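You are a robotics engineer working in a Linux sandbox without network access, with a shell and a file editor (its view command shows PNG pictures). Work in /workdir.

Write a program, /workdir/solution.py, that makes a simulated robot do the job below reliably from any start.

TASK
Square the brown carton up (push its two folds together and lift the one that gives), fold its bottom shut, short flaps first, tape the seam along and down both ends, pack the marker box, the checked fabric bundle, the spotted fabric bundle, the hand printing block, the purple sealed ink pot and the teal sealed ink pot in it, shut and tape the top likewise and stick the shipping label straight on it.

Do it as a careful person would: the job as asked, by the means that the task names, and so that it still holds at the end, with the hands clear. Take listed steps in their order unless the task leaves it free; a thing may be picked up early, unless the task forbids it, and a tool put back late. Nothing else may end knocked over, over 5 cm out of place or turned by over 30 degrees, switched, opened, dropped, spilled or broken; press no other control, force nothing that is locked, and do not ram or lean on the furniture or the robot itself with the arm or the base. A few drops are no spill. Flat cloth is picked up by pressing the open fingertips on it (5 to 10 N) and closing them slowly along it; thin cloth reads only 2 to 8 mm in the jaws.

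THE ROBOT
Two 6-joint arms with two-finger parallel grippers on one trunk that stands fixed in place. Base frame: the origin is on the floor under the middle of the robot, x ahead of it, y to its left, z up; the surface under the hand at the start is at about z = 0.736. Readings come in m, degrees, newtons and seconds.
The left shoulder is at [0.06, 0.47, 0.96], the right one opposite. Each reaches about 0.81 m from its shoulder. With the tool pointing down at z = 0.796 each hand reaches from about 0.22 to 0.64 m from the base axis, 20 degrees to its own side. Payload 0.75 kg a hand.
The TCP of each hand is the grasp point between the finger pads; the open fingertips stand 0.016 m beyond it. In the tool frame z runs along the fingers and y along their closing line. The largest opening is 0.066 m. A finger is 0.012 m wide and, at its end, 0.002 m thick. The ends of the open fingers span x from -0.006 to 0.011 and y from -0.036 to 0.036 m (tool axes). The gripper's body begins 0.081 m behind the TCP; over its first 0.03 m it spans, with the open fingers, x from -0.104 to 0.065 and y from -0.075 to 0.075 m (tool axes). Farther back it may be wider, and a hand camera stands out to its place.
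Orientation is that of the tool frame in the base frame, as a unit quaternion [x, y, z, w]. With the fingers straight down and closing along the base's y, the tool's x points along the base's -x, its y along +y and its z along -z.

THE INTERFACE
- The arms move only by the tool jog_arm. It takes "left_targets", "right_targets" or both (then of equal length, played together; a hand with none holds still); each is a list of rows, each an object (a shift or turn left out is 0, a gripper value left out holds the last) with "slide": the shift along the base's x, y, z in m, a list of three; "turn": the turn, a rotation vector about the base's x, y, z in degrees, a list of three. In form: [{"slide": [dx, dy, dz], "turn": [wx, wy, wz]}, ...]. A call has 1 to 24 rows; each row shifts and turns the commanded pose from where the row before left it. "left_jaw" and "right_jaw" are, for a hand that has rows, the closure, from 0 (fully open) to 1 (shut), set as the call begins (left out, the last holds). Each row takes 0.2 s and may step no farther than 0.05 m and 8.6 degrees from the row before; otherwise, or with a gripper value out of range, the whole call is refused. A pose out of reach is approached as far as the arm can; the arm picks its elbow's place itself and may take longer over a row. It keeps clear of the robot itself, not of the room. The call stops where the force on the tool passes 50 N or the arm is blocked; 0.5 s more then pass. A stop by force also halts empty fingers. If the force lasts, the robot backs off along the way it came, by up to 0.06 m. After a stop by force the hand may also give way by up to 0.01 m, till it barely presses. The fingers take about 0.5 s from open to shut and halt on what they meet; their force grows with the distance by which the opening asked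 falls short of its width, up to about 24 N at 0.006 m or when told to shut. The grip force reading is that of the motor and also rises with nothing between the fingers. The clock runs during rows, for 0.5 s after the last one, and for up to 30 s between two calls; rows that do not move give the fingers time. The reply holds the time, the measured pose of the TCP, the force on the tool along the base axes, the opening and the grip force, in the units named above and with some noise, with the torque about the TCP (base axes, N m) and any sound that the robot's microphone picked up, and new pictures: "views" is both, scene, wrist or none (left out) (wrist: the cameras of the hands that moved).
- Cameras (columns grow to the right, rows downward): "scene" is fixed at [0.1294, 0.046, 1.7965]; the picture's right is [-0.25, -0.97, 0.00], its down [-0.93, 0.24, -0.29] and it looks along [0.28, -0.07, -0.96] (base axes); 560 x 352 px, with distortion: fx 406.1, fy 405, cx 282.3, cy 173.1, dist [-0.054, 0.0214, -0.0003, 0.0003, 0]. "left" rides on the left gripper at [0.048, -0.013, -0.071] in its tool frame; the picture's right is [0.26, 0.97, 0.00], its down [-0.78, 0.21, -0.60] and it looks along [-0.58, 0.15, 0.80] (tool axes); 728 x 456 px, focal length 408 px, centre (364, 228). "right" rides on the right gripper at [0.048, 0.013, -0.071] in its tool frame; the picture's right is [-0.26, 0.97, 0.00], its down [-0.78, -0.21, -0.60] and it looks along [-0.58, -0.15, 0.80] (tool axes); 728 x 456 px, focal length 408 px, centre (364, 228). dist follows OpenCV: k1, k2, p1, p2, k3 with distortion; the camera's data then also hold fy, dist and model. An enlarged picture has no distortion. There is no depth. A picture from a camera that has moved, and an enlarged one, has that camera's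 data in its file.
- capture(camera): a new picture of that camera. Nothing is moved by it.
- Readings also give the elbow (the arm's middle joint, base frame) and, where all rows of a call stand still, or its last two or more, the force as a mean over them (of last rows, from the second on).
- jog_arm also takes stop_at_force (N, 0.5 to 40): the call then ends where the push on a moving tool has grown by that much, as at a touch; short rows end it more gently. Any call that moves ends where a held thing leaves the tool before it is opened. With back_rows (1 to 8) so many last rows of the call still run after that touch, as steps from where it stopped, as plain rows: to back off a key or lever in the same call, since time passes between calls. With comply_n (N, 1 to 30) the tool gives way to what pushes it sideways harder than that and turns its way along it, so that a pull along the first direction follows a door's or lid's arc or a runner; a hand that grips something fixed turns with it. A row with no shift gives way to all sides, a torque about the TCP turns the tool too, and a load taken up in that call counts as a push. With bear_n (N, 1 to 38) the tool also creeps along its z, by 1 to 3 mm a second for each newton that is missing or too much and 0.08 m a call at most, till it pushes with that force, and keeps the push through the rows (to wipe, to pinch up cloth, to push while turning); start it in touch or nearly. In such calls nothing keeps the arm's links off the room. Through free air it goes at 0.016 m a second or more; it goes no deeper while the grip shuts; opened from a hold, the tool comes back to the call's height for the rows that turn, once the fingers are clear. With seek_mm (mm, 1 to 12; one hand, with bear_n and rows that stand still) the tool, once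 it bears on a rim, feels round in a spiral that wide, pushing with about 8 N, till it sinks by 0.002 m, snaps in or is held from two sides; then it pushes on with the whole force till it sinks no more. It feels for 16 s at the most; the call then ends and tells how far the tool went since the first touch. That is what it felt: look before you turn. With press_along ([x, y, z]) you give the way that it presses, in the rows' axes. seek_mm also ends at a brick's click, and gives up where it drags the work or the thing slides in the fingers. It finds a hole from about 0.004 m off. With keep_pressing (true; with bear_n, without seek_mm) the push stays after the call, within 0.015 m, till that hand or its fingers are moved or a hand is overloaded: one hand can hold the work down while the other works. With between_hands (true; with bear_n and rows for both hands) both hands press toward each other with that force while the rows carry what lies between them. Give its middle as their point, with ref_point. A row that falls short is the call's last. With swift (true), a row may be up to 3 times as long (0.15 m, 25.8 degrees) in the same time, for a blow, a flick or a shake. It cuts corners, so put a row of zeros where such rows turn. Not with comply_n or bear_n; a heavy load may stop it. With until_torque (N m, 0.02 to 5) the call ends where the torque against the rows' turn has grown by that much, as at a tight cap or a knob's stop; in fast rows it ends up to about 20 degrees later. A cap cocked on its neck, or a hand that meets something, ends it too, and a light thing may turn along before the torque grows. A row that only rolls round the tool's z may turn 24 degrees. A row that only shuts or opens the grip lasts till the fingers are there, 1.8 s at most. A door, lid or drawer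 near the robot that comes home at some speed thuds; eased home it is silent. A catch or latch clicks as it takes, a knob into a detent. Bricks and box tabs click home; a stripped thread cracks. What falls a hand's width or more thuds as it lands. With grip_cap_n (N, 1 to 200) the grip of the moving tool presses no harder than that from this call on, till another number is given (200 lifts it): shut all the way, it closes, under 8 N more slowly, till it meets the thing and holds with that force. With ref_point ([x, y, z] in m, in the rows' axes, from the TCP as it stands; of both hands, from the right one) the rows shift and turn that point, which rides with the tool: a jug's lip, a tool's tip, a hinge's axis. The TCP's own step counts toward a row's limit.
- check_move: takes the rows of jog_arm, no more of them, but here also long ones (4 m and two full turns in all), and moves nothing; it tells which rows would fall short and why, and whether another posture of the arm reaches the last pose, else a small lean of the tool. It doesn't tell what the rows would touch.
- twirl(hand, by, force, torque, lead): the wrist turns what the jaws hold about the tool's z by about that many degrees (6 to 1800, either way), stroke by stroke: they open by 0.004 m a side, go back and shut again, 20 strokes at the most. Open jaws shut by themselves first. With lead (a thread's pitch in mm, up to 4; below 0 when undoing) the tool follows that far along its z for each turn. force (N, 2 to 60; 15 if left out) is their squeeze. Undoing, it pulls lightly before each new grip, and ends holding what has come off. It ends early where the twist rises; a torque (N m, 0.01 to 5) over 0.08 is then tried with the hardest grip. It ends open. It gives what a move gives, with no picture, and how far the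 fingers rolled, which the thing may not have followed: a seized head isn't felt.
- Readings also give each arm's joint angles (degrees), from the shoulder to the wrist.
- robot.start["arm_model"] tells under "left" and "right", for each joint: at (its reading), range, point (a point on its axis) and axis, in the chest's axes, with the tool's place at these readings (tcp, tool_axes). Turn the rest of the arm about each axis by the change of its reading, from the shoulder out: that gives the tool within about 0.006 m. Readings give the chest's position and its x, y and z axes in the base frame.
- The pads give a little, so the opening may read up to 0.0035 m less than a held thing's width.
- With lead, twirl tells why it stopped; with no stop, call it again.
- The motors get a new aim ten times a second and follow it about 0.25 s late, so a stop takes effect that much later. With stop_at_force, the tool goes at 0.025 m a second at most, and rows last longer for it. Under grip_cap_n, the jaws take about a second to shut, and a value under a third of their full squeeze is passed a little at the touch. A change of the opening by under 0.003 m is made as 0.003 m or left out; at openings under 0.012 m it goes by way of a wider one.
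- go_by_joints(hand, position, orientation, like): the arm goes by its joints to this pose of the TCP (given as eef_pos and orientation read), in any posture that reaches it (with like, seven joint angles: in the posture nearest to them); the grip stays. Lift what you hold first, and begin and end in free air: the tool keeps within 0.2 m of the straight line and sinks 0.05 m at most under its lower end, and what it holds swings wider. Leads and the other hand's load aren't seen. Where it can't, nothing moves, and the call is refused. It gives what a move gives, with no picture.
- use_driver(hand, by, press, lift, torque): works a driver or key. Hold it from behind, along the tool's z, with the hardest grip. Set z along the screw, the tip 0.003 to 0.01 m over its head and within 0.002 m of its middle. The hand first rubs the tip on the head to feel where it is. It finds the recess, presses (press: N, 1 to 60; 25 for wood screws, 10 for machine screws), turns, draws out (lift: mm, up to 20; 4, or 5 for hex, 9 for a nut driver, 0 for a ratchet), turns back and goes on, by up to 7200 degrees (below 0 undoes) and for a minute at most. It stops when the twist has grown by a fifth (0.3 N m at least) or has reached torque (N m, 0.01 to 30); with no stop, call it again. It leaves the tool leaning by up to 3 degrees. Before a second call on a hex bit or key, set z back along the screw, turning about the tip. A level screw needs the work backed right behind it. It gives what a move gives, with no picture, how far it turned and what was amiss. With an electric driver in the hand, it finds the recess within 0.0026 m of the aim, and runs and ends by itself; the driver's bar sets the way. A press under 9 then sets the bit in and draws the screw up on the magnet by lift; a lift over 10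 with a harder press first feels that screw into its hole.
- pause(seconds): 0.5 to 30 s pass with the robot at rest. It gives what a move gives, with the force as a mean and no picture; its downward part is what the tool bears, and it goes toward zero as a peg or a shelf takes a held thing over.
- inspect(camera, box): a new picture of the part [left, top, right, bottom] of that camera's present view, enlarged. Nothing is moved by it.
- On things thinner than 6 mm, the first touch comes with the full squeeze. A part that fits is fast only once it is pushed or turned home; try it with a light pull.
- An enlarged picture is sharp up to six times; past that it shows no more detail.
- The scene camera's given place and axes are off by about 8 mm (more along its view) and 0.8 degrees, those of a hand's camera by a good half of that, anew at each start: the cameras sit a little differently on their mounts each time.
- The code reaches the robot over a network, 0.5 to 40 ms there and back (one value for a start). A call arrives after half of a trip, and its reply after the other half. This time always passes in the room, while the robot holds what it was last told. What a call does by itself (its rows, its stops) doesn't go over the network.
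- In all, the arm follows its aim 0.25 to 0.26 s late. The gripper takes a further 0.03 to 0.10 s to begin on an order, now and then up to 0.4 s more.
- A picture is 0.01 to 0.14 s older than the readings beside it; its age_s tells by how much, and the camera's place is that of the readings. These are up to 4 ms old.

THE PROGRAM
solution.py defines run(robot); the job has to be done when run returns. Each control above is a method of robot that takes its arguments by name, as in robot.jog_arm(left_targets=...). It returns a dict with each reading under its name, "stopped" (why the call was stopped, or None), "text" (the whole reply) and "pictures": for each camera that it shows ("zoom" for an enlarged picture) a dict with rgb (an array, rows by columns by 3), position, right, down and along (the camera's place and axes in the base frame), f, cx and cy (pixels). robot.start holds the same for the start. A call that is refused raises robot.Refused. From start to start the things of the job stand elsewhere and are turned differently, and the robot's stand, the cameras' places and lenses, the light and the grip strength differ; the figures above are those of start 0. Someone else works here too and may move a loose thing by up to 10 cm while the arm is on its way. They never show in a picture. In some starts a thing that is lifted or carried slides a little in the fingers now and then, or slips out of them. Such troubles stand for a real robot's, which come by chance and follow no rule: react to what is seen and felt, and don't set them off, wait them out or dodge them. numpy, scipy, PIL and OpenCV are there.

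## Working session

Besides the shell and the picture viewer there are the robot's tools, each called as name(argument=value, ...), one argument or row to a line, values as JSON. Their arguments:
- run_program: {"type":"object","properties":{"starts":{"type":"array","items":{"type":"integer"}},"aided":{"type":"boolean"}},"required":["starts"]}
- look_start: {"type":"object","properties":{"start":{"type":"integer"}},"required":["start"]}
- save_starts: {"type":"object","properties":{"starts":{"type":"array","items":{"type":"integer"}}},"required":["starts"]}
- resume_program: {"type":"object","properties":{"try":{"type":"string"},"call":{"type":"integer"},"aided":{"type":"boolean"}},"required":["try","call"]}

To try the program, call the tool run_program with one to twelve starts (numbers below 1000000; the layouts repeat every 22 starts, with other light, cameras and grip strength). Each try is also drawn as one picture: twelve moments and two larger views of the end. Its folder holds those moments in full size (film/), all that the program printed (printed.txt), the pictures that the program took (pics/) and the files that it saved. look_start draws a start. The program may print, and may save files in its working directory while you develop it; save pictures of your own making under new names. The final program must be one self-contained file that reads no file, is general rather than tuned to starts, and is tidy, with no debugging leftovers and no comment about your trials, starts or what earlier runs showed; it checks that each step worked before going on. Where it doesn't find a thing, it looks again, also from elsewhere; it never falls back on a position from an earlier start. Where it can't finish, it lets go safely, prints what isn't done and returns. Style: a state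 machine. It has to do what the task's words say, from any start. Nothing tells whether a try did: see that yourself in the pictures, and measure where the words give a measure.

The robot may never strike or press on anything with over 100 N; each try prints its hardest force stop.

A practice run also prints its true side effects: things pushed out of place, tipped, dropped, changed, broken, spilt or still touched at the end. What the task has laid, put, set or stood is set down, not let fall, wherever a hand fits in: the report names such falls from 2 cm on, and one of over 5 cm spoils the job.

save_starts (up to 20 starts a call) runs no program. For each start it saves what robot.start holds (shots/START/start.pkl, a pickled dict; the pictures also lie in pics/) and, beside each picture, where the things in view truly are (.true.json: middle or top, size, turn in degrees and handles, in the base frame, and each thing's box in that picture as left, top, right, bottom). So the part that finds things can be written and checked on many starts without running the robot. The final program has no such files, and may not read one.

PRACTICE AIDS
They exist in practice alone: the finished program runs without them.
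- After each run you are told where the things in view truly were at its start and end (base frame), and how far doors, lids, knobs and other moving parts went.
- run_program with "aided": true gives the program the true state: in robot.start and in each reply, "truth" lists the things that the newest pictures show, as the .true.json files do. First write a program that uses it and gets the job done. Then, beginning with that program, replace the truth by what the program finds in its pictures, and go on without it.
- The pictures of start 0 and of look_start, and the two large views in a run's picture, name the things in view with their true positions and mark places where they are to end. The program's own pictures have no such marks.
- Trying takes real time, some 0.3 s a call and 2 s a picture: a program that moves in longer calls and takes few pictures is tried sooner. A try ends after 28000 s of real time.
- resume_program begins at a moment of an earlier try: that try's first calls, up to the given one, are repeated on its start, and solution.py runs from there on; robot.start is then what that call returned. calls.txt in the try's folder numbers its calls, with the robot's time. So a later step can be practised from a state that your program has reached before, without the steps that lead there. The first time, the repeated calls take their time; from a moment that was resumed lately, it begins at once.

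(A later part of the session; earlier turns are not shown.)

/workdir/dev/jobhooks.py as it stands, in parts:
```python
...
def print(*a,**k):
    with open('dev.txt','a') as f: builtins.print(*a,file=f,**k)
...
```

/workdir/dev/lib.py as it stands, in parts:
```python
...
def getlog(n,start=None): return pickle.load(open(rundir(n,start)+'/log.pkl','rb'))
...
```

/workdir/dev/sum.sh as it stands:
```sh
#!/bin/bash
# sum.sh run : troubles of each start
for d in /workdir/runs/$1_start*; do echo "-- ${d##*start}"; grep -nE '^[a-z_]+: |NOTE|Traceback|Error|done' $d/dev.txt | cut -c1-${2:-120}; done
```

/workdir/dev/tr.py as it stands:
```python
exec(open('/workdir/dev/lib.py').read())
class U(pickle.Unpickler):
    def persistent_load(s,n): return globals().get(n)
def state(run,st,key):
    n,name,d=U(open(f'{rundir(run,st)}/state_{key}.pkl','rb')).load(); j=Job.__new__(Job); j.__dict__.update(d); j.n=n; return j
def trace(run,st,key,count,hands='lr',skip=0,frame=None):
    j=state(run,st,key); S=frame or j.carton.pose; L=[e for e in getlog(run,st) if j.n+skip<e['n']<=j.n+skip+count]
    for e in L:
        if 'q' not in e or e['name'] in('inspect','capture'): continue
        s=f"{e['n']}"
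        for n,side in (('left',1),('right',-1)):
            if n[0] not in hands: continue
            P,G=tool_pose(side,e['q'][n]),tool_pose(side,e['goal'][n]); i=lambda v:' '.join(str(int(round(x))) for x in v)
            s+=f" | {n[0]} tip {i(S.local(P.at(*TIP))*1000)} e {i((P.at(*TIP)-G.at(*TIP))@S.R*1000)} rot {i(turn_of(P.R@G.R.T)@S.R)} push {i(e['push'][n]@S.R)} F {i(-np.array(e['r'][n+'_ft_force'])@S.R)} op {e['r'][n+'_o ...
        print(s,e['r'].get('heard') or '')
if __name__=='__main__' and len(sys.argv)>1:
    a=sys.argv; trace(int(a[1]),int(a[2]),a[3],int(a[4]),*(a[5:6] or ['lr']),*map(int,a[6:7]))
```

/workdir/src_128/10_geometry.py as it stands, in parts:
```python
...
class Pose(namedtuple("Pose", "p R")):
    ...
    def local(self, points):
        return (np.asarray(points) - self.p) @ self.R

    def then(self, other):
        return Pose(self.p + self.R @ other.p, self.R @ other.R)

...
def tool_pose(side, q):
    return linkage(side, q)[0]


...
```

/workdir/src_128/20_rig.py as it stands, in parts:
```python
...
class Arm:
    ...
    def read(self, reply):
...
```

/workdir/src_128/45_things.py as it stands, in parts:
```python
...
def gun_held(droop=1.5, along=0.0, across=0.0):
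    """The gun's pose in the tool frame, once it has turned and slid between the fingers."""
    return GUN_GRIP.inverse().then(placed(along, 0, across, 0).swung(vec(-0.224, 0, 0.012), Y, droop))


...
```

run_program(
  starts=[15,18,5,14,16,1,2,6,8,9,12,4],
  aided=true,
)

```text
start 15: the program ran to its end; ended at 768 s after 547 calls; force stops 0; side effects: none; picture: runs/128_start15/film.png
truly, at the start (base frame, m): brown carton middle [0.468, 0.003, 0.737], turned -96.0 degrees; marker box middle [0.664, 0.209, 0.745], turned -100.0 degrees; brown carton inside top [0.423, 0.007, 0.823], turned -96.0 degrees; checked fabric bundle middle [0.417, 0.299, 0.751], turned -91.0 degrees; spotted fabric bundle middle [0.561, 0.285, 0.751], turned -91.0 degrees; hand printing block middle [0.561, 0.184, 0.756], turned -88.0 degrees; sealed ink pot middle [0.382, 0.202, 0.755], turned -76.0 degrees; sealed ink pot middle [0.472, 0.193, 0.755], turned -76.0 degrees; shipping label middle [0.41, -0.534, 0.81], turned -96.0 degrees; brown carton back bottom flap middle [0.358, -0.157, 0.747], turned to 0.0 degrees (shut 90.0, open 0.0); brown carton front bottom flap middle [0.374, 0.012, 0.737], turned to 0.0 degrees (shut 90.0, open 0.0); brown carton left bottom flap middle [0.382, 0.046, 0.744], turned to 0.0 degrees (shut 90.0, open 0.0); brown carton back wall middle [0.451, -0.166, 0.747], turned to 178.0 degrees (shut 90.0, open 0.0); brown carton left wall middle [0.471, 0.038, 0.744], turned to 2.0 degrees (shut 90.0, open 0.0); brown carton back top flap middle [0.545, -0.176, 0.747], turned to 0.0 degrees (shut 90.0, open 0.0); brown carton front top flap middle [0.561, -0.007, 0.737], turned to 0.0 degrees (shut 90.0, open 0.0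)
truly, at the end (base frame, m): brown carton middle [0.35, -0.112, 0.871], turned -40.0 degrees; marker box middle [0.664, 0.209, 0.745], turned -100.0 degrees; brown carton inside top [0.405, -0.046, 0.916], turned -40.0 degrees; checked fabric bundle middle [0.417, 0.299, 0.751], turned -91.0 degrees; spotted fabric bundle middle [0.561, 0.285, 0.751], turned -91.0 degrees; hand printing block middle [0.561, 0.184, 0.756], turned -88.0 degrees; sealed ink pot middle [0.382, 0.202, 0.755], turned -76.0 degrees; sealed ink pot middle [0.472, 0.193, 0.755], turned -76.0 degrees; shipping label middle [0.41, -0.534, 0.81], turned -96.0 degrees; label feeder middle [0.436, -0.537, 0.772], turned -96.0 degrees; red tape gun middle [0.464, -0.381, 0.764], turned 5.0 degrees
truly, parts that move: brown carton back bottom flap turns from 90 (shut) to 0 (open) degrees: 0 at the start, -8.8 to 90.3 on the way, 90 at the end; brown carton front bottom flap turns from 90 (shut) to 0 (open) degrees: 0 at the start, -3.1 to 90.3 on the way, 89.6 at the end; brown carton left bottom flap turns from 90 (shut) to 0 (open) degrees: 0 at the start, 0 to 93.1 on the way, 89.7 at the end; brown carton back wall turns from 90 (shut) to 0 (open) degrees: 178 at the start, 45 to 178 on the way, 91 at the end; brown carton left wall turns from 90 (shut) to 0 (open) degrees: 2 at the start, 2 to 135 on the way, 89 at the end; brown carton back top flap turns from 90 (shut) to 0 (open) degrees: 0 at the start, -0.5 to 1.6 on the way, 1.3 at the end; brown carton front top flap turns from 90 (shut) to 0 (open) degrees: 0 at the start, -2 to 2.3 on the way, 0.9 at the end; brown carton right top flap turns from 90 (shut) to 0 (open) degrees: -0 at the start, -0 to 1.2 on the way, 1.2 at the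 end

start 18: the program ran to its end; ended at 1373 s after 935 calls; force stops 1, the hardest at 58 N; side effects: none; picture: runs/128_start18/film.png
truly, at the start (base frame, m): brown carton middle [0.445, 0.008, 0.736], turned -95.0 degrees; marker box middle [0.64, 0.216, 0.744], turned -99.0 degrees; brown carton inside top [0.401, 0.012, 0.822], turned -95.0 degrees; checked fabric bundle middle [0.392, 0.304, 0.75], turned -90.0 degrees; spotted fabric bundle middle [0.536, 0.291, 0.75], turned -90.0 degrees; hand printing block middle [0.537, 0.191, 0.755], turned -87.0 degrees; sealed ink pot middle [0.358, 0.207, 0.754], turned -75.0 degrees; sealed ink pot middle [0.448, 0.199, 0.754], turned -75.0 degrees; shipping label middle [0.39, -0.529, 0.809], turned -95.0 degrees; brown carton back bottom flap middle [0.336, -0.152, 0.745], turned to 0.0 degrees (shut 90.0, open 0.0); brown carton front bottom flap middle [0.352, 0.017, 0.736], turned to 0.0 degrees (shut 90.0, open 0.0); brown carton left bottom flap middle [0.359, 0.052, 0.742], turned to 0.0 degrees (shut 90.0, open 0.0); brown carton back wall middle [0.429, -0.161, 0.745], turned to 178.0 degrees (shut 90.0, open 0.0); brown carton left wall middle [0.448, 0.043, 0.742], turned to 2.0 degrees (shut 90.0, open 0.0); brown carton back top flap middle [0.523, -0.169, 0.745], turned to 0.0 degrees (shut 90.0, open 0.0); brown carton front top flap middle [0.539, 0.0, 0.736], turned to 0.0 degrees (shut 90.0, open 0.0)
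truly, at the end (base frame, m): brown carton middle [0.455, 0.026, 0.786], turned -40.0 degrees; shipping label middle [0.39, -0.529, 0.809], turned -95.0 degrees; label feeder middle [0.416, -0.531, 0.771], turned -95.0 degrees
truly, parts that move: brown carton back bottom flap turns from 90 (shut) to 0 (open) degrees: 0 at the start, -8.9 to 90.3 on the way, 90 at the end; brown carton front bottom flap turns from 90 (shut) to 0 (open) degrees: 0 at the start, -1.4 to 90.3 on the way, 90 at the end; brown carton left bottom flap turns from 90 (shut) to 0 (open) degrees: 0 at the start, 0 to 91.8 on the way, 89.7 at the end; brown carton back wall turns from 90 (shut) to 0 (open) degrees: 178 at the start, 45 to 178 on the way, 91.3 at the end; brown carton left wall turns from 90 (shut) to 0 (open) degrees: 2 at the start, 2 to 135 on the way, 88.7 at the end; brown carton back top flap turns from 90 (shut) to 0 (open) degrees: 0 at the start, -1.1 to 90.3 on the way, 89.9 at the end; brown carton front top flap turns from 90 (shut) to 0 (open) degrees: 0 at the start, -10.7 to 90.3 on the way, 90.2 at the end; brown carton right wall turns from 90 (shut) to 0 (open) degrees: 2 at the start, 2 to 135 on the way, 88.7 at the end

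start 5: the program ran to its end; ended at 1273 s after 868 calls; force stops 0; side effects: none; picture: runs/128_start5/film.png
truly, at the start (base frame, m): brown carton middle [0.456, 0.044, 0.735], turned -91.0 degrees; marker box middle [0.636, 0.265, 0.743], turned -95.0 degrees; brown carton inside top [0.412, 0.045, 0.821], turned -91.0 degrees; checked fabric bundle middle [0.382, 0.335, 0.749], turned -86.0 degrees; spotted fabric bundle middle [0.527, 0.332, 0.749], turned -86.0 degrees; hand printing block middle [0.535, 0.232, 0.754], turned -83.0 degrees; sealed ink pot middle [0.355, 0.236, 0.753], turned -71.0 degrees; sealed ink pot middle [0.445, 0.234, 0.753], turned -71.0 degrees; shipping label middle [0.44, -0.496, 0.808], turned -91.0 degrees; brown carton back bottom flap middle [0.359, -0.124, 0.744], turned to 0.0 degrees (shut 90.0, open 0.0); brown carton front bottom flap middle [0.363, 0.046, 0.735], turned to 0.0 degrees (shut 90.0, open 0.0); brown carton left bottom flap middle [0.367, 0.081, 0.742], turned to 0.0 degrees (shut 90.0, open 0.0); brown carton back wall middle [0.453, -0.126, 0.744], turned to 178.0 degrees (shut 90.0, open 0.0); brown carton left wall middle [0.457, 0.079, 0.742], turned to 2.0 degrees (shut 90.0, open 0.0); brown carton back top flap middle [0.547, -0.128, 0.744], turned to 0.0 degrees (shut 90.0, open 0.0); brown carton front top flap middle [0.55, 0.042, 0.735], turned to 0.0 degrees (shut 90.0, open 0.0)
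truly, at the end (base frame, m): brown carton middle [0.461, 0.037, 0.785], turned -39.0 degrees; shipping label middle [0.391, -0.075, 0.838], turned -128.0 degrees; label feeder middle [0.466, -0.496, 0.77], turned -91.0 degrees
truly, parts that move: brown carton back bottom flap turns from 90 (shut) to 0 (open) degrees: 0 at the start, -8 to 90.3 on the way, 90 at the end; brown carton front bottom flap turns from 90 (shut) to 0 (open) degrees: 0 at the start, -1.8 to 90.3 on the way, 90 at the end; brown carton left bottom flap turns from 90 (shut) to 0 (open) degrees: 0 at the start, 0 to 90.9 on the way, 89.7 at the end; brown carton back wall turns from 90 (shut) to 0 (open) degrees: 178 at the start, 45 to 178 on the way, 90.8 at the end; brown carton left wall turns from 90 (shut) to 0 (open) degrees: 2 at the start, 2 to 135 on the way, 89.2 at the end; brown carton back top flap turns from 90 (shut) to 0 (open) degrees: 0 at the start, -2.2 to 90.3 on the way, 90.2 at the end; brown carton front top flap turns from 90 (shut) to 0 (open) degrees: 0 at the start, -7.6 to 90.3 on the way, 90.1 at the end; brown carton right wall turns from 90 (shut) to 0 (open) degrees: 2 at the start, 2 to 135 on the way, 89.2 at the end

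start 14: the program ran to its end; ended at 1195 s after 823 calls; force stops 0; side effects: none; picture: runs/128_start14/film.png
truly, at the start (base frame, m): brown carton middle [0.394, 0.055, 0.732], turned -79.0 degrees; marker box middle [0.598, 0.288, 0.74], turned -90.0 degrees; brown carton inside top [0.35, 0.047, 0.819], turned -79.0 degrees; checked fabric bundle middle [0.323, 0.401, 0.746], turned -91.0 degrees; spotted fabric bundle middle [0.456, 0.374, 0.746], turned -105.0 degrees; hand printing block middle [0.506, 0.279, 0.752], turned -73.0 degrees; sealed ink pot middle [0.312, 0.257, 0.751], turned -92.0 degrees; sealed ink pot middle [0.402, 0.264, 0.751], turned -65.0 degrees; shipping label middle [0.498, -0.502, 0.805], turned -89.0 degrees; tissue paper pack middle [0.519, 0.576, 0.745], turned -83.0 degrees; brown carton back bottom flap middle [0.334, -0.129, 0.742], turned to 0.0 degrees (shut 90.0, open 0.0); brown carton front bottom flap middle [0.302, 0.038, 0.732], turned to 0.0 degrees (shut 90.0, open 0.0); brown carton left bottom flap middle [0.299, 0.073, 0.739], turned to 0.0 degrees (shut 90.0, open 0.0); brown carton back wall middle [0.426, -0.112, 0.742], turned to 178.0 degrees (shut 90.0, open 0.0); brown carton left wall middle [0.387, 0.09, 0.739], turned to 2.0 degrees (shut 90.0, open 0.0); brown carton left top flap middle [0.476, 0.107, 0.739], turned to 0.0 degrees (shut 90.0, open 0.0)
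truly, at the end (base frame, m): brown carton middle [0.449, 0.039, 0.782], turned -38.0 degrees; shipping label middle [0.383, -0.081, 0.835], turned -128.0 degrees; label feeder middle [0.524, -0.501, 0.768], turned -89.0 degrees
truly, parts that move: brown carton back bottom flap turns from 90 (shut) to 0 (open) degrees: 0 at the start, -9.5 to 90.3 on the way, 90 at the end; brown carton front bottom flap turns from 90 (shut) to 0 (open) degrees: 0 at the start, -3.3 to 90.3 on the way, 90 at the end; brown carton left bottom flap turns from 90 (shut) to 0 (open) degrees: 0 at the start, 0 to 93 on the way, 89.7 at the end; brown carton back wall turns from 90 (shut) to 0 (open) degrees: 178 at the start, 45 to 178 on the way, 91.1 at the end; brown carton left wall turns from 90 (shut) to 0 (open) degrees: 2 at the start, 2 to 135 on the way, 88.9 at the end; brown carton left top flap turns from 90 (shut) to 0 (open) degrees: 0 at the start, -1.3 to 90 on the way, 89.9 at the end; brown carton back top flap turns from 90 (shut) to 0 (open) degrees: 0 at the start, -2.7 to 90.3 on the way, 90.2 at the end; brown carton right wall turns from 90 (shut) to 0 (open) degrees: 2 at the start, 2 to 135 on the way, 88.9 at the end

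start 16: the program ran to its end; ended at 1165 s after 786 calls; force stops 0; side effects: none; picture: runs/128_start16/film.png
truly, at the start (base frame, m): brown carton middle [0.451, 0.045, 0.735], turned -92.0 degrees; marker box middle [0.633, 0.264, 0.743], turned -96.0 degrees; brown carton inside top [0.407, 0.046, 0.821], turned -92.0 degrees; checked fabric bundle middle [0.381, 0.337, 0.749], turned -87.0 degrees; spotted fabric bundle middle [0.526, 0.332, 0.749], turned -87.0 degrees; hand printing block middle [0.532, 0.232, 0.754], turned -84.0 degrees; sealed ink pot middle [0.352, 0.238, 0.753], turned -72.0 degrees; sealed ink pot middle [0.442, 0.235, 0.753], turned -72.0 degrees; shipping label middle [0.429, -0.495, 0.808], turned -92.0 degrees; brown carton back bottom flap middle [0.352, -0.122, 0.744], turned to 0.0 degrees (shut 90.0, open 0.0); brown carton front bottom flap middle [0.358, 0.048, 0.735], turned to 0.0 degrees (shut 90.0, open 0.0); brown carton left bottom flap middle [0.363, 0.082, 0.741], turned to 0.0 degrees (shut 90.0, open 0.0); brown carton back wall middle [0.446, -0.125, 0.744], turned to 178.0 degrees (shut 90.0, open 0.0); brown carton left wall middle [0.452, 0.08, 0.741], turned to 2.0 degrees (shut 90.0, open 0.0); tissue paper pack middle [0.587, 0.525, 0.748], turned -90.0 degrees; brown carton back top flap middle [0.54, -0.128, 0.744], turned to 0.0 degrees (shut 90.0, open 0.0)
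truly, at the end (base frame, m): brown carton middle [0.465, 0.031, 0.785], turned -38.0 degrees; shipping label middle [0.395, -0.08, 0.838], turned -127.0 degrees; label feeder middle [0.455, -0.496, 0.77], turned -92.0 degrees
truly, parts that move: brown carton back bottom flap turns from 90 (shut) to 0 (open) degrees: 0 at the start, -10 to 90.3 on the way, 90 at the end; brown carton front bottom flap turns from 90 (shut) to 0 (open) degrees: 0 at the start, -2.2 to 90.3 on the way, 90 at the end; brown carton left bottom flap turns from 90 (shut) to 0 (open) degrees: 0 at the start, -0.5 to 93 on the way, 89.7 at the end; brown carton back wall turns from 90 (shut) to 0 (open) degrees: 178 at the start, 45 to 178 on the way, 91 at the end; brown carton left wall turns from 90 (shut) to 0 (open) degrees: 2 at the start, 2 to 135 on the way, 89 at the end; brown carton back top flap turns from 90 (shut) to 0 (open) degrees: 0 at the start, -0.9 to 90.3 on the way, 90.2 at the end; brown carton front top flap turns from 90 (shut) to 0 (open) degrees: 0 at the start, -16.4 to 90.3 on the way, 90.1 at the end; brown carton right wall turns from 90 (shut) to 0 (open) degrees: 2 at the start, 2 to 135 on the way, 89 at the end

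start 1: the program ran to its end; ended at 1243 s after 842 calls; force stops 0; side effects: none; picture: runs/128_start1/film.png
truly, at the start (base frame, m): brown carton middle [0.454, 0.067, 0.736], turned -85.0 degrees; marker box middle [0.611, 0.305, 0.744], turned -89.0 degrees; brown carton inside top [0.41, 0.064, 0.822], turned -85.0 degrees; checked fabric bundle middle [0.352, 0.35, 0.75], turned -80.0 degrees; spotted fabric bundle middle [0.496, 0.361, 0.75], turned -80.0 degrees; hand printing block middle [0.514, 0.263, 0.755], turned -77.0 degrees; sealed ink pot middle [0.335, 0.248, 0.754], turned -65.0 degrees; sealed ink pot middle [0.424, 0.255, 0.754], turned -65.0 degrees; shipping label middle [0.492, -0.471, 0.809], turned -85.0 degrees; brown carton back bottom flap middle [0.374, -0.11, 0.745], turned to 0.0 degrees (shut 90.0, open 0.0); brown carton back wall middle [0.468, -0.102, 0.745], turned to 178.0 degrees (shut 90.0, open 0.0); brown carton front bottom flap middle [0.361, 0.06, 0.736], turned to 0.0 degrees (shut 90.0, open 0.0); brown carton left bottom flap middle [0.362, 0.095, 0.743], turned to 0.0 degrees (shut 90.0, open 0.0); brown carton left wall middle [0.452, 0.102, 0.743], turned to 2.0 degrees (shut 90.0, open 0.0); brown carton back top flap middle [0.561, -0.095, 0.745], turned to 0.0 degrees (shut 90.0, open 0.0); tissue paper pack middle [0.536, 0.56, 0.749], turned -83.0 degrees
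truly, at the end (base frame, m): brown carton middle [0.467, 0.03, 0.786], turned -40.0 degrees; marker box middle [0.477, -0.042, 0.751], turned -40.0 degrees; checked fabric bundle middle [0.392, 0.031, 0.757], turned -132.0 degrees; sealed ink pot middle [0.467, -0.042, 0.781], turned -49.0 degrees; shipping label middle [0.492, -0.471, 0.809], turned -85.0 degrees; label feeder middle [0.518, -0.469, 0.771], turned -85.0 degrees
truly, parts that move: brown carton back bottom flap turns from 90 (shut) to 0 (open) degrees: 0 at the start, -10.9 to 90.3 on the way, 90 at the end; brown carton back wall turns from 90 (shut) to 0 (open) degrees: 178 at the start, 45 to 178 on the way, 90.3 at the end; brown carton front bottom flap turns from 90 (shut) to 0 (open) degrees: 0 at the start, -1.6 to 90.3 on the way, 90 at the end; brown carton left bottom flap turns from 90 (shut) to 0 (open) degrees: 0 at the start, 0 to 95.2 on the way, 89.7 at the end; brown carton left wall turns from 90 (shut) to 0 (open) degrees: 2 at the start, 2 to 135 on the way, 89.7 at the end; brown carton back top flap turns from 90 (shut) to 0 (open) degrees: 0 at the start, -0.9 to 90.3 on the way, 51.9 at the end; brown carton front top flap turns from 90 (shut) to 0 (open) degrees: 0 at the start, -16.5 to 90.3 on the way, 52 at the end; brown carton left top flap turns from 90 (shut) to 0 (open) degrees: 0 at the start, -1.2 to 94.7 on the way, 87.6 at the end

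start 2: the program ran to its end; ended at 1207 s after 800 calls; force stops 0; side effects: kit markers broken; picture: runs/128_start2/film.png
truly, at the start (base frame, m): brown carton middle [0.464, 0.062, 0.736], turned -87.0 degrees; marker box middle [0.626, 0.296, 0.744], turned -91.0 degrees; brown carton inside top [0.419, 0.059, 0.823], turned -87.0 degrees; checked fabric bundle middle [0.368, 0.347, 0.75], turned -82.0 degrees; spotted fabric bundle middle [0.513, 0.355, 0.75], turned -82.0 degrees; hand printing block middle [0.528, 0.256, 0.756], turned -79.0 degrees; sealed ink pot middle [0.349, 0.246, 0.755], turned -67.0 degrees; sealed ink pot middle [0.438, 0.251, 0.755], turned -67.0 degrees; shipping label middle [0.488, -0.478, 0.809], turned -87.0 degrees; brown carton back bottom flap middle [0.379, -0.113, 0.746], turned to 0.0 degrees (shut 90.0, open 0.0); brown carton front bottom flap middle [0.37, 0.057, 0.736], turned to 0.0 degrees (shut 90.0, open 0.0); brown carton left bottom flap middle [0.372, 0.092, 0.743], turned to 0.0 degrees (shut 90.0, open 0.0); brown carton back wall middle [0.473, -0.108, 0.746], turned to 178.0 degrees (shut 90.0, open 0.0); brown carton left wall middle [0.462, 0.097, 0.743], turned to 2.0 degrees (shut 90.0, open 0.0); brown carton left top flap middle [0.552, 0.102, 0.743], turned to 0.0 degrees (shut 90.0, open 0.0); tissue paper pack middle [0.557, 0.553, 0.749], turned -85.0 degrees
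truly, at the end (base frame, m): brown carton middle [0.446, 0.043, 0.787], turned -40.0 degrees; shipping label middle [0.376, -0.069, 0.84], turned -129.0 degrees; label feeder middle [0.514, -0.476, 0.772], turned -87.0 degrees
truly, parts that move: brown carton back bottom flap turns from 90 (shut) to 0 (open) degrees: 0 at the start, -10.2 to 90.3 on the way, 90 at the end; brown carton front bottom flap turns from 90 (shut) to 0 (open) degrees: 0 at the start, -2.1 to 90.3 on the way, 90 at the end; brown carton left bottom flap turns from 90 (shut) to 0 (open) degrees: 0 at the start, 0 to 91.8 on the way, 89.7 at the end; brown carton back wall turns from 90 (shut) to 0 (open) degrees: 178 at the start, 45 to 178 on the way, 91.3 at the end; brown carton left wall turns from 90 (shut) to 0 (open) degrees: 2 at the start, 2 to 135 on the way, 88.7 at the end; brown carton left top flap turns from 90 (shut) to 0 (open) degrees: 0 at the start, -1.3 to 90.6 on the way, 89.9 at the end; brown carton back top flap turns from 90 (shut) to 0 (open) degrees: 0 at the start, -0.8 to 90.3 on the way, 90.2 at the end; brown carton front top flap turns from 90 (shut) to 0 (open) degrees: 0 at the start, -16.3 to 90.3 on the way, 90.1 at the end

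start 6: the program ran to its end; ended at 1260 s after 855 calls; force stops 1, the hardest at 63 N; side effects: none; picture: runs/128_start6/film.png
truly, at the start (base frame, m): brown carton middle [0.458, 0.027, 0.739], turned -95.0 degrees; marker box middle [0.652, 0.235, 0.747], turned -99.0 degrees; brown carton inside top [0.413, 0.031, 0.825], turned -95.0 degrees; checked fabric bundle middle [0.404, 0.323, 0.753], turned -90.0 degrees; spotted fabric bundle middle [0.549, 0.31, 0.753], turned -90.0 degrees; hand printing block middle [0.55, 0.209, 0.758], turned -87.0 degrees; sealed ink pot middle [0.37, 0.226, 0.757], turned -75.0 degrees; sealed ink pot middle [0.46, 0.218, 0.757], turned -75.0 degrees; shipping label middle [0.404, -0.51, 0.812], turned -95.0 degrees; brown carton back bottom flap middle [0.349, -0.134, 0.748], turned to 0.0 degrees (shut 90.0, open 0.0); brown carton front bottom flap middle [0.364, 0.035, 0.739], turned to 0.0 degrees (shut 90.0, open 0.0); brown carton back wall middle [0.443, -0.142, 0.748], turned to 178.0 degrees (shut 90.0, open 0.0); brown carton left bottom flap middle [0.371, 0.07, 0.745], turned to 0.0 degrees (shut 90.0, open 0.0); brown carton left wall middle [0.461, 0.062, 0.745], turned to 2.0 degrees (shut 90.0, open 0.0); brown carton back top flap middle [0.536, -0.151, 0.748], turned to 0.0 degrees (shut 90.0, open 0.0); brown carton front top flap middle [0.551, 0.019, 0.739], turned to 0.0 degrees (shut 90.0, open 0.0)
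truly, at the end (base frame, m): brown carton middle [0.455, 0.033, 0.789], turned -39.0 degrees; shipping label middle [0.387, -0.084, 0.842], turned -129.0 degrees; label feeder middle [0.43, -0.513, 0.774], turned -95.0 degrees; red tape gun middle [0.456, -0.359, 0.766], turned -2.0 degrees
truly, parts that move: brown carton back bottom flap turns from 90 (shut) to 0 (open) degrees: 0 at the start, -9.5 to 90.3 on the way, 90 at the end; brown carton front bottom flap turns from 90 (shut) to 0 (open) degrees: 0 at the start, -1.8 to 90.3 on the way, 90 at the end; brown carton back wall turns from 90 (shut) to 0 (open) degrees: 178 at the start, 45 to 178 on the way, 91 at the end; brown carton left bottom flap turns from 90 (shut) to 0 (open) degrees: 0 at the start, 0 to 95.5 on the way, 89.7 at the end; brown carton left wall turns from 90 (shut) to 0 (open) degrees: 2 at the start, 2 to 135 on the way, 89 at the end; brown carton back top flap turns from 90 (shut) to 0 (open) degrees: 0 at the start, -0.8 to 90.3 on the way, 90.1 at the end; brown carton front top flap turns from 90 (shut) to 0 (open) degrees: 0 at the start, -15.5 to 90.3 on the way, 90.1 at the end; brown carton right top flap turns from 90 (shut) to 0 (open) degrees: -0 at the start, -0 to 90 on the way, 89.9 at the end

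start 8: the program ran to its end; ended at 1154 s after 790 calls; force stops 0; side effects: none; picture: runs/128_start8/film.png
truly, at the start (base frame, m): brown carton middle [0.433, 0.107, 0.745], turned -84.0 degrees; marker box middle [0.584, 0.348, 0.753], turned -88.0 degrees; brown carton inside top [0.389, 0.102, 0.832], turned -84.0 degrees; checked fabric bundle middle [0.324, 0.387, 0.759], turned -79.0 degrees; spotted fabric bundle middle [0.468, 0.402, 0.759], turned -79.0 degrees; hand printing block middle [0.488, 0.303, 0.765], turned -76.0 degrees; sealed ink pot middle [0.309, 0.285, 0.764], turned -64.0 degrees; sealed ink pot middle [0.399, 0.294, 0.764], turned -64.0 degrees; shipping label middle [0.483, -0.431, 0.818], turned -84.0 degrees; brown carton back bottom flap middle [0.357, -0.072, 0.755], turned to 0.0 degrees (shut 90.0, open 0.0); brown carton back wall middle [0.45, -0.062, 0.755], turned to 178.0 degrees (shut 90.0, open 0.0); brown carton front bottom flap middle [0.34, 0.097, 0.745], turned to 0.0 degrees (shut 90.0, open 0.0); brown carton left bottom flap middle [0.34, 0.133, 0.752], turned to 0.0 degrees (shut 90.0, open 0.0); brown carton left wall middle [0.429, 0.142, 0.752], turned to 2.0 degrees (shut 90.0, open 0.0); brown carton back top flap middle [0.544, -0.053, 0.755], turned to 0.0 degrees (shut 90.0, open 0.0); brown carton front top flap middle [0.526, 0.116, 0.745], turned to 0.0 degrees (shut 90.0, open 0.0)
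truly, at the end (base frame, m): brown carton middle [0.452, 0.04, 0.796], turned -39.0 degrees; shipping label middle [0.379, -0.073, 0.848], turned -129.0 degrees; label feeder middle [0.509, -0.428, 0.781], turned -84.0 degrees; tissue paper pack middle [0.503, 0.601, 0.758], turned -82.0 degrees
truly, parts that move: brown carton back bottom flap turns from 90 (shut) to 0 (open) degrees: 0 at the start, -8.5 to 90.3 on the way, 90 at the end; brown carton back wall turns from 90 (shut) to 0 (open) degrees: 178 at the start, 45 to 178 on the way, 91 at the end; brown carton front bottom flap turns from 90 (shut) to 0 (open) degrees: 0 at the start, -2.5 to 90.3 on the way, 90 at the end; brown carton left bottom flap turns from 90 (shut) to 0 (open) degrees: 0 at the start, 0 to 91 on the way, 89.7 at the end; brown carton left wall turns from 90 (shut) to 0 (open) degrees: 2 at the start, 2 to 135 on the way, 89 at the end; brown carton back top flap turns from 90 (shut) to 0 (open) degrees: 0 at the start, -1.6 to 90.3 on the way, 90.2 at the end; brown carton front top flap turns from 90 (shut) to 0 (open) degrees: 0 at the start, -17.1 to 90.3 on the way, 90.1 at the end; brown carton left top flap turns from 90 (shut) to 0 (open) degrees: 0 at the start, -1.2 to 90.2 on the way, 89.9 at the end

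start 9: the program ran to its end; ended at 1271 s after 866 calls; force stops 0; side effects: none; picture: runs/128_start9/film.png
truly, at the start (base frame, m): brown carton middle [0.428, 0.06, 0.734], turned -74.0 degrees; marker box middle [0.641, 0.184, 0.742], turned -106.0 degrees; brown carton inside top [0.385, 0.047, 0.821], turned -74.0 degrees; checked fabric bundle middle [0.391, 0.367, 0.748], turned -77.0 degrees; spotted fabric bundle middle [0.526, 0.357, 0.748], turned -89.0 degrees; hand printing block middle [0.56, 0.285, 0.754], turned -92.0 degrees; sealed ink pot middle [0.359, 0.244, 0.753], turned -59.0 degrees; sealed ink pot middle [0.433, 0.259, 0.753], turned -68.0 degrees; shipping label middle [0.428, -0.524, 0.807], turned -76.0 degrees; brown carton back bottom flap middle [0.386, -0.129, 0.744], turned to 0.0 degrees (shut 90.0, open 0.0); brown carton front bottom flap middle [0.338, 0.034, 0.734], turned to 0.0 degrees (shut 90.0, open 0.0); brown carton left bottom flap middle [0.332, 0.068, 0.741], turned to 0.0 degrees (shut 90.0, open 0.0); brown carton back wall middle [0.476, -0.103, 0.744], turned to 178.0 degrees (shut 90.0, open 0.0); brown carton left wall middle [0.418, 0.094, 0.741], turned to 2.0 degrees (shut 90.0, open 0.0); brown carton back top flap middle [0.566, -0.076, 0.744], turned to 0.0 degrees (shut 90.0, open 0.0); brown carton front top flap middle [0.518, 0.087, 0.734], turned to 0.0 degrees (shut 90.0, open 0.0)
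truly, at the end (base frame, m): brown carton middle [0.466, 0.035, 0.784], turned -39.0 degrees; shipping label middle [0.401, -0.081, 0.837], turned -128.0 degrees; label feeder middle [0.453, -0.518, 0.77], turned -76.0 degrees
truly, parts that move: brown carton back bottom flap turns from 90 (shut) to 0 (open) degrees: 0 at the start, -12.3 to 90.3 on the way, 90 at the end; brown carton front bottom flap turns from 90 (shut) to 0 (open) degrees: 0 at the start, -3.6 to 90.3 on the way, 90 at the end; brown carton left bottom flap turns from 90 (shut) to 0 (open) degrees: 0 at the start, -0.1 to 104.4 on the way, 89.7 at the end; brown carton back wall turns from 90 (shut) to 0 (open) degrees: 178 at the start, 45 to 178 on the way, 90.5 at the end; brown carton left wall turns from 90 (shut) to 0 (open) degrees: 2 at the start, 2 to 135 on the way, 89.5 at the end; brown carton back top flap turns from 90 (shut) to 0 (open) degrees: 0 at the start, -1.2 to 90.3 on the way, 90.2 at the end; brown carton front top flap turns from 90 (shut) to 0 (open) degrees: 0 at the start, -15.6 to 90.3 on the way, 90.1 at the end; brown carton left top flap turns from 90 (shut) to 0 (open) degrees: 0 at the start, -1.3 to 91 on the way, 89.9 at the end

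start 12: the program ran to its end; ended at 1203 s after 832 calls; force stops 0; side effects: none; picture: runs/128_start12/film.png
truly, at the start (base frame, m): brown carton middle [0.443, 0.05, 0.737], turned -95.0 degrees; marker box middle [0.66, 0.324, 0.745], turned -117.0 degrees; brown carton inside top [0.399, 0.054, 0.823], turned -95.0 degrees; checked fabric bundle middle [0.37, 0.404, 0.751], turned -99.0 degrees; spotted fabric bundle middle [0.518, 0.383, 0.751], turned -104.0 degrees; hand printing block middle [0.563, 0.268, 0.756], turned -95.0 degrees; sealed ink pot middle [0.333, 0.282, 0.755], turned -96.0 degrees; sealed ink pot middle [0.442, 0.253, 0.755], turned -49.0 degrees; shipping label middle [0.4, -0.496, 0.81], turned -99.0 degrees; brown carton back bottom flap middle [0.335, -0.111, 0.746], turned to 0.0 degrees (shut 90.0, open 0.0); brown carton back wall middle [0.428, -0.119, 0.746], turned to 178.0 degrees (shut 90.0, open 0.0); brown carton front bottom flap middle [0.35, 0.058, 0.737], turned to 0.0 degrees (shut 90.0, open 0.0); brown carton left bottom flap middle [0.357, 0.093, 0.744], turned to 0.0 degrees (shut 90.0, open 0.0); brown carton left wall middle [0.446, 0.085, 0.744], turned to 2.0 degrees (shut 90.0, open 0.0); brown carton back top flap middle [0.521, -0.128, 0.746], turned to 0.0 degrees (shut 90.0, open 0.0); brown carton front top flap middle [0.537, 0.042, 0.737], turned to 0.0 degrees (shut 90.0, open 0.0)
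truly, at the end (base frame, m): brown carton middle [0.466, 0.031, 0.787], turned -38.0 degrees; shipping label middle [0.404, -0.085, 0.84], turned -127.0 degrees; label feeder middle [0.426, -0.5, 0.772], turned -99.0 degrees
truly, parts that move: brown carton back bottom flap turns from 90 (shut) to 0 (open) degrees: 0 at the start, -11.6 to 90.3 on the way, 90 at the end; brown carton back wall turns from 90 (shut) to 0 (open) degrees: 178 at the start, 45 to 178 on the way, 90.8 at the end; brown carton front bottom flap turns from 90 (shut) to 0 (open) degrees: 0 at the start, -0.9 to 90.3 on the way, 90 at the end; brown carton left bottom flap turns from 90 (shut) to 0 (open) degrees: 0 at the start, 0 to 92.6 on the way, 89.7 at the end; brown carton left wall turns from 90 (shut) to 0 (open) degrees: 2 at the start, 2 to 135 on the way, 89.2 at the end; brown carton back top flap turns from 90 (shut) to 0 (open) degrees: 0 at the start, -1 to 90.3 on the way, 90.2 at the end; brown carton front top flap turns from 90 (shut) to 0 (open) degrees: 0 at the start, -13.5 to 90.3 on the way, 90.1 at the end; brown carton right wall turns from 90 (shut) to 0 (open) degrees: 2 at the start, 2 to 135 on the way, 89.2 at the end

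start 4: the program ran to its end; ended at 1146 s after 774 calls; force stops 0; side effects: none; picture: runs/128_start4/film.png
truly, at the start (base frame, m): brown carton middle [0.362, 0.085, 0.733], turned -79.0 degrees; marker box middle [0.574, 0.275, 0.741], turned -74.0 degrees; brown carton inside top [0.318, 0.076, 0.82], turned -79.0 degrees; checked fabric bundle middle [0.327, 0.349, 0.747], turned -76.0 degrees; spotted fabric bundle middle [0.5, 0.399, 0.747], turned -63.0 degrees; hand printing block middle [0.457, 0.276, 0.753], turned -64.0 degrees; sealed ink pot middle [0.289, 0.257, 0.752], turned -59.0 degrees; sealed ink pot middle [0.383, 0.287, 0.752], turned -81.0 degrees; shipping label middle [0.523, -0.508, 0.807], turned -67.0 degrees; brown carton back wall middle [0.396, -0.082, 0.743], turned to 178.0 degrees (shut 90.0, open 0.0); brown carton back bottom flap middle [0.304, -0.1, 0.743], turned to 0.0 degrees (shut 90.0, open 0.0); brown carton back top flap middle [0.488, -0.063, 0.743], turned to 0.0 degrees (shut 90.0, open 0.0); brown carton front bottom flap middle [0.27, 0.066, 0.733], turned to 0.0 degrees (shut 90.0, open 0.0); brown carton left wall middle [0.355, 0.119, 0.74], turned to 2.0 degrees (shut 90.0, open 0.0); brown carton left bottom flap middle [0.267, 0.101, 0.74], turned to 0.0 degrees (shut 90.0, open 0.0); brown carton front top flap middle [0.454, 0.103, 0.733], turned to 0.0 degrees (shut 90.0, open 0.0)
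truly, at the end (base frame, m): brown carton middle [0.46, 0.037, 0.784], turned -38.0 degrees; shipping label middle [0.418, -0.099, 0.836], turned -128.0 degrees; tissue paper pack middle [0.501, 0.566, 0.746], turned -82.0 degrees
truly, parts that move: brown carton back wall turns from 90 (shut) to 0 (open) degrees: 178 at the start, 45 to 178 on the way, 91 at the end; brown carton back bottom flap turns from 90 (shut) to 0 (open) degrees: 0 at the start, -10.6 to 90.3 on the way, 90 at the end; brown carton back top flap turns from 90 (shut) to 0 (open) degrees: 0 at the start, -1.9 to 90.3 on the way, 90.2 at the end; brown carton front bottom flap turns from 90 (shut) to 0 (open) degrees: 0 at the start, -3.4 to 90.3 on the way, 90 at the end; brown carton left wall turns from 90 (shut) to 0 (open) degrees: 2 at the start, 2 to 135 on the way, 89 at the end; brown carton left bottom flap turns from 90 (shut) to 0 (open) degrees: 0 at the start, 0 to 95.3 on the way, 89.7 at the end; brown carton front top flap turns from 90 (shut) to 0 (open) degrees: 0 at the start, -15.7 to 90.3 on the way, 90.1 at the end; brown carton left top flap turns from 90 (shut) to 0 (open) degrees: 0 at the start, -1.3 to 94.1 on the way, 89.9 at the end
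```

```bash
cd /workdir; dev/sum.sh 128 130
```

```text
-- 1
9:square_up: the folds do not give
139:693 NOTE heard: thud
140:tape_near_end: stopped in row 7 (right hand): the held thing left the tool; the commanded pose is now the measured one
146:take_gun: the right arm cannot take the posture [-13.  79.  12.  43.  90. -92.]
152:take_gun: the right arm cannot take the posture [-10.  79.  12.  42.  97. -99.]
166:take_gun: the right arm cannot take the posture [  -9.   79.   12.   42.  101. -104.]
180:take_gun: the right arm cannot take the posture [-10.  79.  12.  42.  97. -99.]
183:Not done: fold and tape its top; stick the label on
-- 12
9:square_up: the folds do not give
50:320 NOTE heard: thud
51:put_gun_back: stopped in row 14 (right hand): the held thing left the tool; the commanded pose is now the measured one
161:789 NOTE right hand out of reach, approached as far as the arm can: row 3 (row 3: the arm would meet the robot's body; short b
162:take_label: a pose was out of reach
171:   831 done [ 6.  5. -1.] 1 0 [-2. -1.] op 0.01 e [-0.  0.  1.]
173:All done.
-- 14
98:take_good: the purple ink pot has been moved
165:   822 done [-12.  -4.  -1.] 0 0 [-1. -1.] op 0.0099 e [ 1. -1.  0.]
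167:All done.
-- 15
32:take_gun: stopped in row 5 (right hand): the held thing left the tool; the commanded pose is now the measured one
48:tape_far_end: the tape did not run onto the far end
67:tape_seam: the tape gun is not held by its handle
80:tape_seam: the tape gun is not held by its handle
90:take_gun: the tape gun has been moved
93:Not done: fold and tape its bottom; turn it over; pack the marker box; pack the checked fabric bundle; pack the spotted fabric 
-- 16
157:   785 done [-2.  0. -2.] 1 0 [-3. -2.] op 0.01 e [-2. -0.  1.]
159:All done.
-- 18
151:check_tape: the tape does not go down both ends
158:check_tape: the tape does not go down both ends
177:tape_far_end: the tape gun is not held by its handle
181:890 NOTE heard: thud
182:review_flaps: stopped in row 15 (right hand): the held thing left the tool; the commanded pose is now the measured one
191:take_gun: stopped in row 10 (right hand): the force on the tool passed its limit at 58 N (the readings are from after the stop
194:Not done: fold and tape its top; stick the label on
-- 2
31:take_gun: the tape gun has been moved
38:take_gun: the tape gun has been moved
80:403 NOTE heard: crack
172:   799 done [-26.  -4.  -1.] 0 0 [-2. -1.] op 0.0099 e [-2. -1. -1.]
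174:All done.
-- 4
157:   773 done [ 1. -1.  0.] 0 0 [0. 1.] op 0.0099 e [-0. -1.  1.]
159:All done.
-- 5
9:square_up: the folds do not give
81:take_good: the checked fabric bundle has been moved
115:stow_good: the purple ink pot has come out again
182:   867 done [-13.   2.   0.] 2 0 [-1.  0.] op 0.01 e [-0. -0. -0.]
184:All done.
-- 6
10:square_up: stopped in row 1 (left hand): the force on the tool passed its limit at 63 N (the readings are from after the stop);
170:   854 done [-13.  -1.   2.] 0 0 [1. 2.] op 0.01 e [-2.  1.  1.]
172:All done.
-- 8
82:take_good: the spotted fabric bundle has been moved
165:   789 done [-22.  -2.  -3.] 0 0 [-3. -2.] op 0.0101 e [-1.  0.  0.]
167:All done.
-- 9
9:square_up: the folds do not give
79:take_good: stopped in row 1 (left hand): the held thing left the tool; the commanded pose is now the measured one
178:   865 done [-1.  6. -1.] 1 0 [-1. -1.] op 0.0099 e [ 3. -0. -1.]
180:All done.
```

```bash
cd /workdir && cat > tmp/gd.py <<'EOF'
exec(open('/workdir/dev/cv.py').read())
for x in sys.argv[1:]:
    run,st,a,b=map(int,x.split('_')); print('--',x)
    for e in getlog(run,st):
        if a<=e['n']<=b and 'q' in e:
            P=tool_pose(-1,e['q']['right']); r=e['r']; G=P.then(gun_held()); t=[t for t in r.get('truth') or [] if t['name']=='red tape gun']
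            if 'right_opening' not in r and not t: continue
            print(e['n'],e['name'][:5],len(e['kw'].get('right_targets',[])),'t',round(r.get('clock',0)),e['q']['right'].round().astype(int),'g',(G.R[2]*-1).round(1),'op',r.get('right_opening'),r.get('right_grip_force'),t and ((G.local(t[0]['centre'])-(-0.1415,0.0505,-0.002))*1000).round().astype(int),t and t[0]['tilt'],round(math.degrees(math.acos(G.R[2,2]))),r.get('heard') or '',(r.get('stopped') or '')[11:18])
EOF
python3 tmp/gd.py 128_1_683_694 128_12_314_321 114_14_702_709; grep -n "== .*take_gun" runs/128_start15/dev.txt | head -2
```

```text
-- 128_1_683_694
683 jog_a 1 t 1001 [ 21  22 130  31 -17 -21] g [ 0.  0. -1.] op 0.045 0.1 [  4   0 -45] 0 2  
684 jog_a 1 t 1002 [ 21  22 130  30 -17 -19] g [ 0. -0. -1.] op 0.045 0.0 [  1   0 -47] 0 1  
685 captu 0 t 0 [ 21  22 130  30 -17 -19] g [ 0. -0. -1.] op None None [  1   0 -47] 0 1  
686 jog_a 3 t 1003 [ 21  28 130  24 -22 -13] g [ 0. -0. -1.] op 0.045 0.0 [  0  -1 -19] 0 1  
687 jog_a 10 t 1006 [ 21  32 129  21 -25 -10] g [ 0. -0. -1.] op 0.045 0.1 [-2  0  4] 6 1  
688 jog_a 3 t 1007 [ 21  32 129  21 -25  -9] g [ 0. -0. -1.] op 0.0217 33.1 [-2  1  4] 6 1  
689 jog_a 5 t 1009 [ 21  23 130  32 -17 -21] g [ 0.  0. -1.] op 0.0215 32.7 [ -6   0 -39] 2 2  
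690 jog_a 15 t 1012 [ 21  -5 119  31 -16 -21] g [-0.6 -0.1 -0.8] op 0.0215 33.2 [-11   1 -45] 21 37  
691 jog_a 10 t 1015 [ 22   4 104  27 -11  27] g [-0.3 -0.8 -0.5] op 0.0215 32.4 [-13   2 -45] 51 59  
692 go_by 0 t 1016 [ 23   4 104  27  12  28] g [-0.  -0.7 -0.7] op 0.0215 33.0 [-13   1 -46] 46 47  
693 jog_a 13 t 1018 [24  9 94 27 20 55] g [ 0.3 -0.8 -0.4] op 0.0 26.3 [] [] 66 thud row 7 (
694 jog_a 1 t 1019 [24  9 94 27 21 55] g [ 0.3 -0.8 -0.4] op 0.0 25.5 [] [] 65  
-- 128_12_314_321
314 jog_a 7 t 442 [ 66  17  54 157 -65   9] g [ 1.  -0.3  0. ] op 0.0218 33.5 [ 3  1 -2] 88 93  
315 inspe 0 t 0 [ 66  17  54 157 -65   9] g [ 1.  -0.3  0. ] op None None [ 3  1 -2] 88 93  
316 jog_a 0 t 444 [ 66  17  53 157 -65   9] g [ 1.  -0.3  0. ] op 0.0218 32.8 [ 3  1 -2] 88 93  
317 jog_a 0 t 447 [ 66  17  53 157 -65   9] g [ 1.  -0.3  0. ] op 0.0218 32.5 [ 3  1 -2] 88 93  
318 jog_a 13 t 450 [ 48   4  89 108 -45 -11] g [ 0.2 -1.  -0.2] op 0.022 32.7 [ 3  3 -5] 80 79  
319 jog_a 12 t 453 [ 31  -9 123  63 -25 -33] g [-0.5 -0.4 -0.8] op 0.022 33.5 [ 7  4 -3] 46 40  
320 jog_a 14 t 457 [ 31  18 135  62 -26 -33] g [-0. -0. -1.] op 0.0 23.2 [ 50  36 -65] 0 2 thud row 14 
321 go_by 0 t 458 [ 31  18 135  61 -26 -32] g [-0. -0. -1.] op 0.0 22.5 [ 50  36 -65] 0 2  
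-- 114_14_702_709
702 jog_a 7 t 1033 [ 67  14  75 149 -47  22] g [ 1.  -0.3  0.1] op 0.0218 33.1 [ 0 -5  6] 88 94  
703 inspe 0 t 0 [ 67  14  75 149 -47  22] g [ 1.  -0.3  0.1] op None None [ 0 -5  6] 88 94  
704 jog_a 0 t 1035 [ 67  14  75 149 -47  22] g [ 1.  -0.3  0.1] op 0.0218 32.9 [ 1 -5  6] 88 94  
705 jog_a 0 t 1039 [ 67  14  75 149 -47  22] g [ 1.  -0.3  0.1] op 0.0218 32.8 [ 1 -5  6] 88 94  
706 jog_a 13 t 1042 [ 47  14  87 120 -35 -22] g [ 0.3 -0.9 -0.3] op 0.0218 32.9 [-2 -2  2] 69 71  
707 jog_a 12 t 1045 [ 29  12  98  94 -23 -66] g [-0.4 -0.3 -0.9] op 0.0218 33.2 [-2  3  3] 36 30  
708 jog_a 13 t 1047 [ 29  22 103  91 -23 -65] g [-0.2 -0.2 -1. ] op 0.0 24.8 [  44  116 -233] 175 16 thud row 7 (
709 go_by 0 t 1048 [ 29  22 103  91 -23 -64] g [-0.2 -0.2 -1. ] op 0.0 24.8 [  44  115 -233] 174 16  
29:== 198 take_gun t=292 k=0.68
37:== 221 take_gun1 t=322 k=0.68
```

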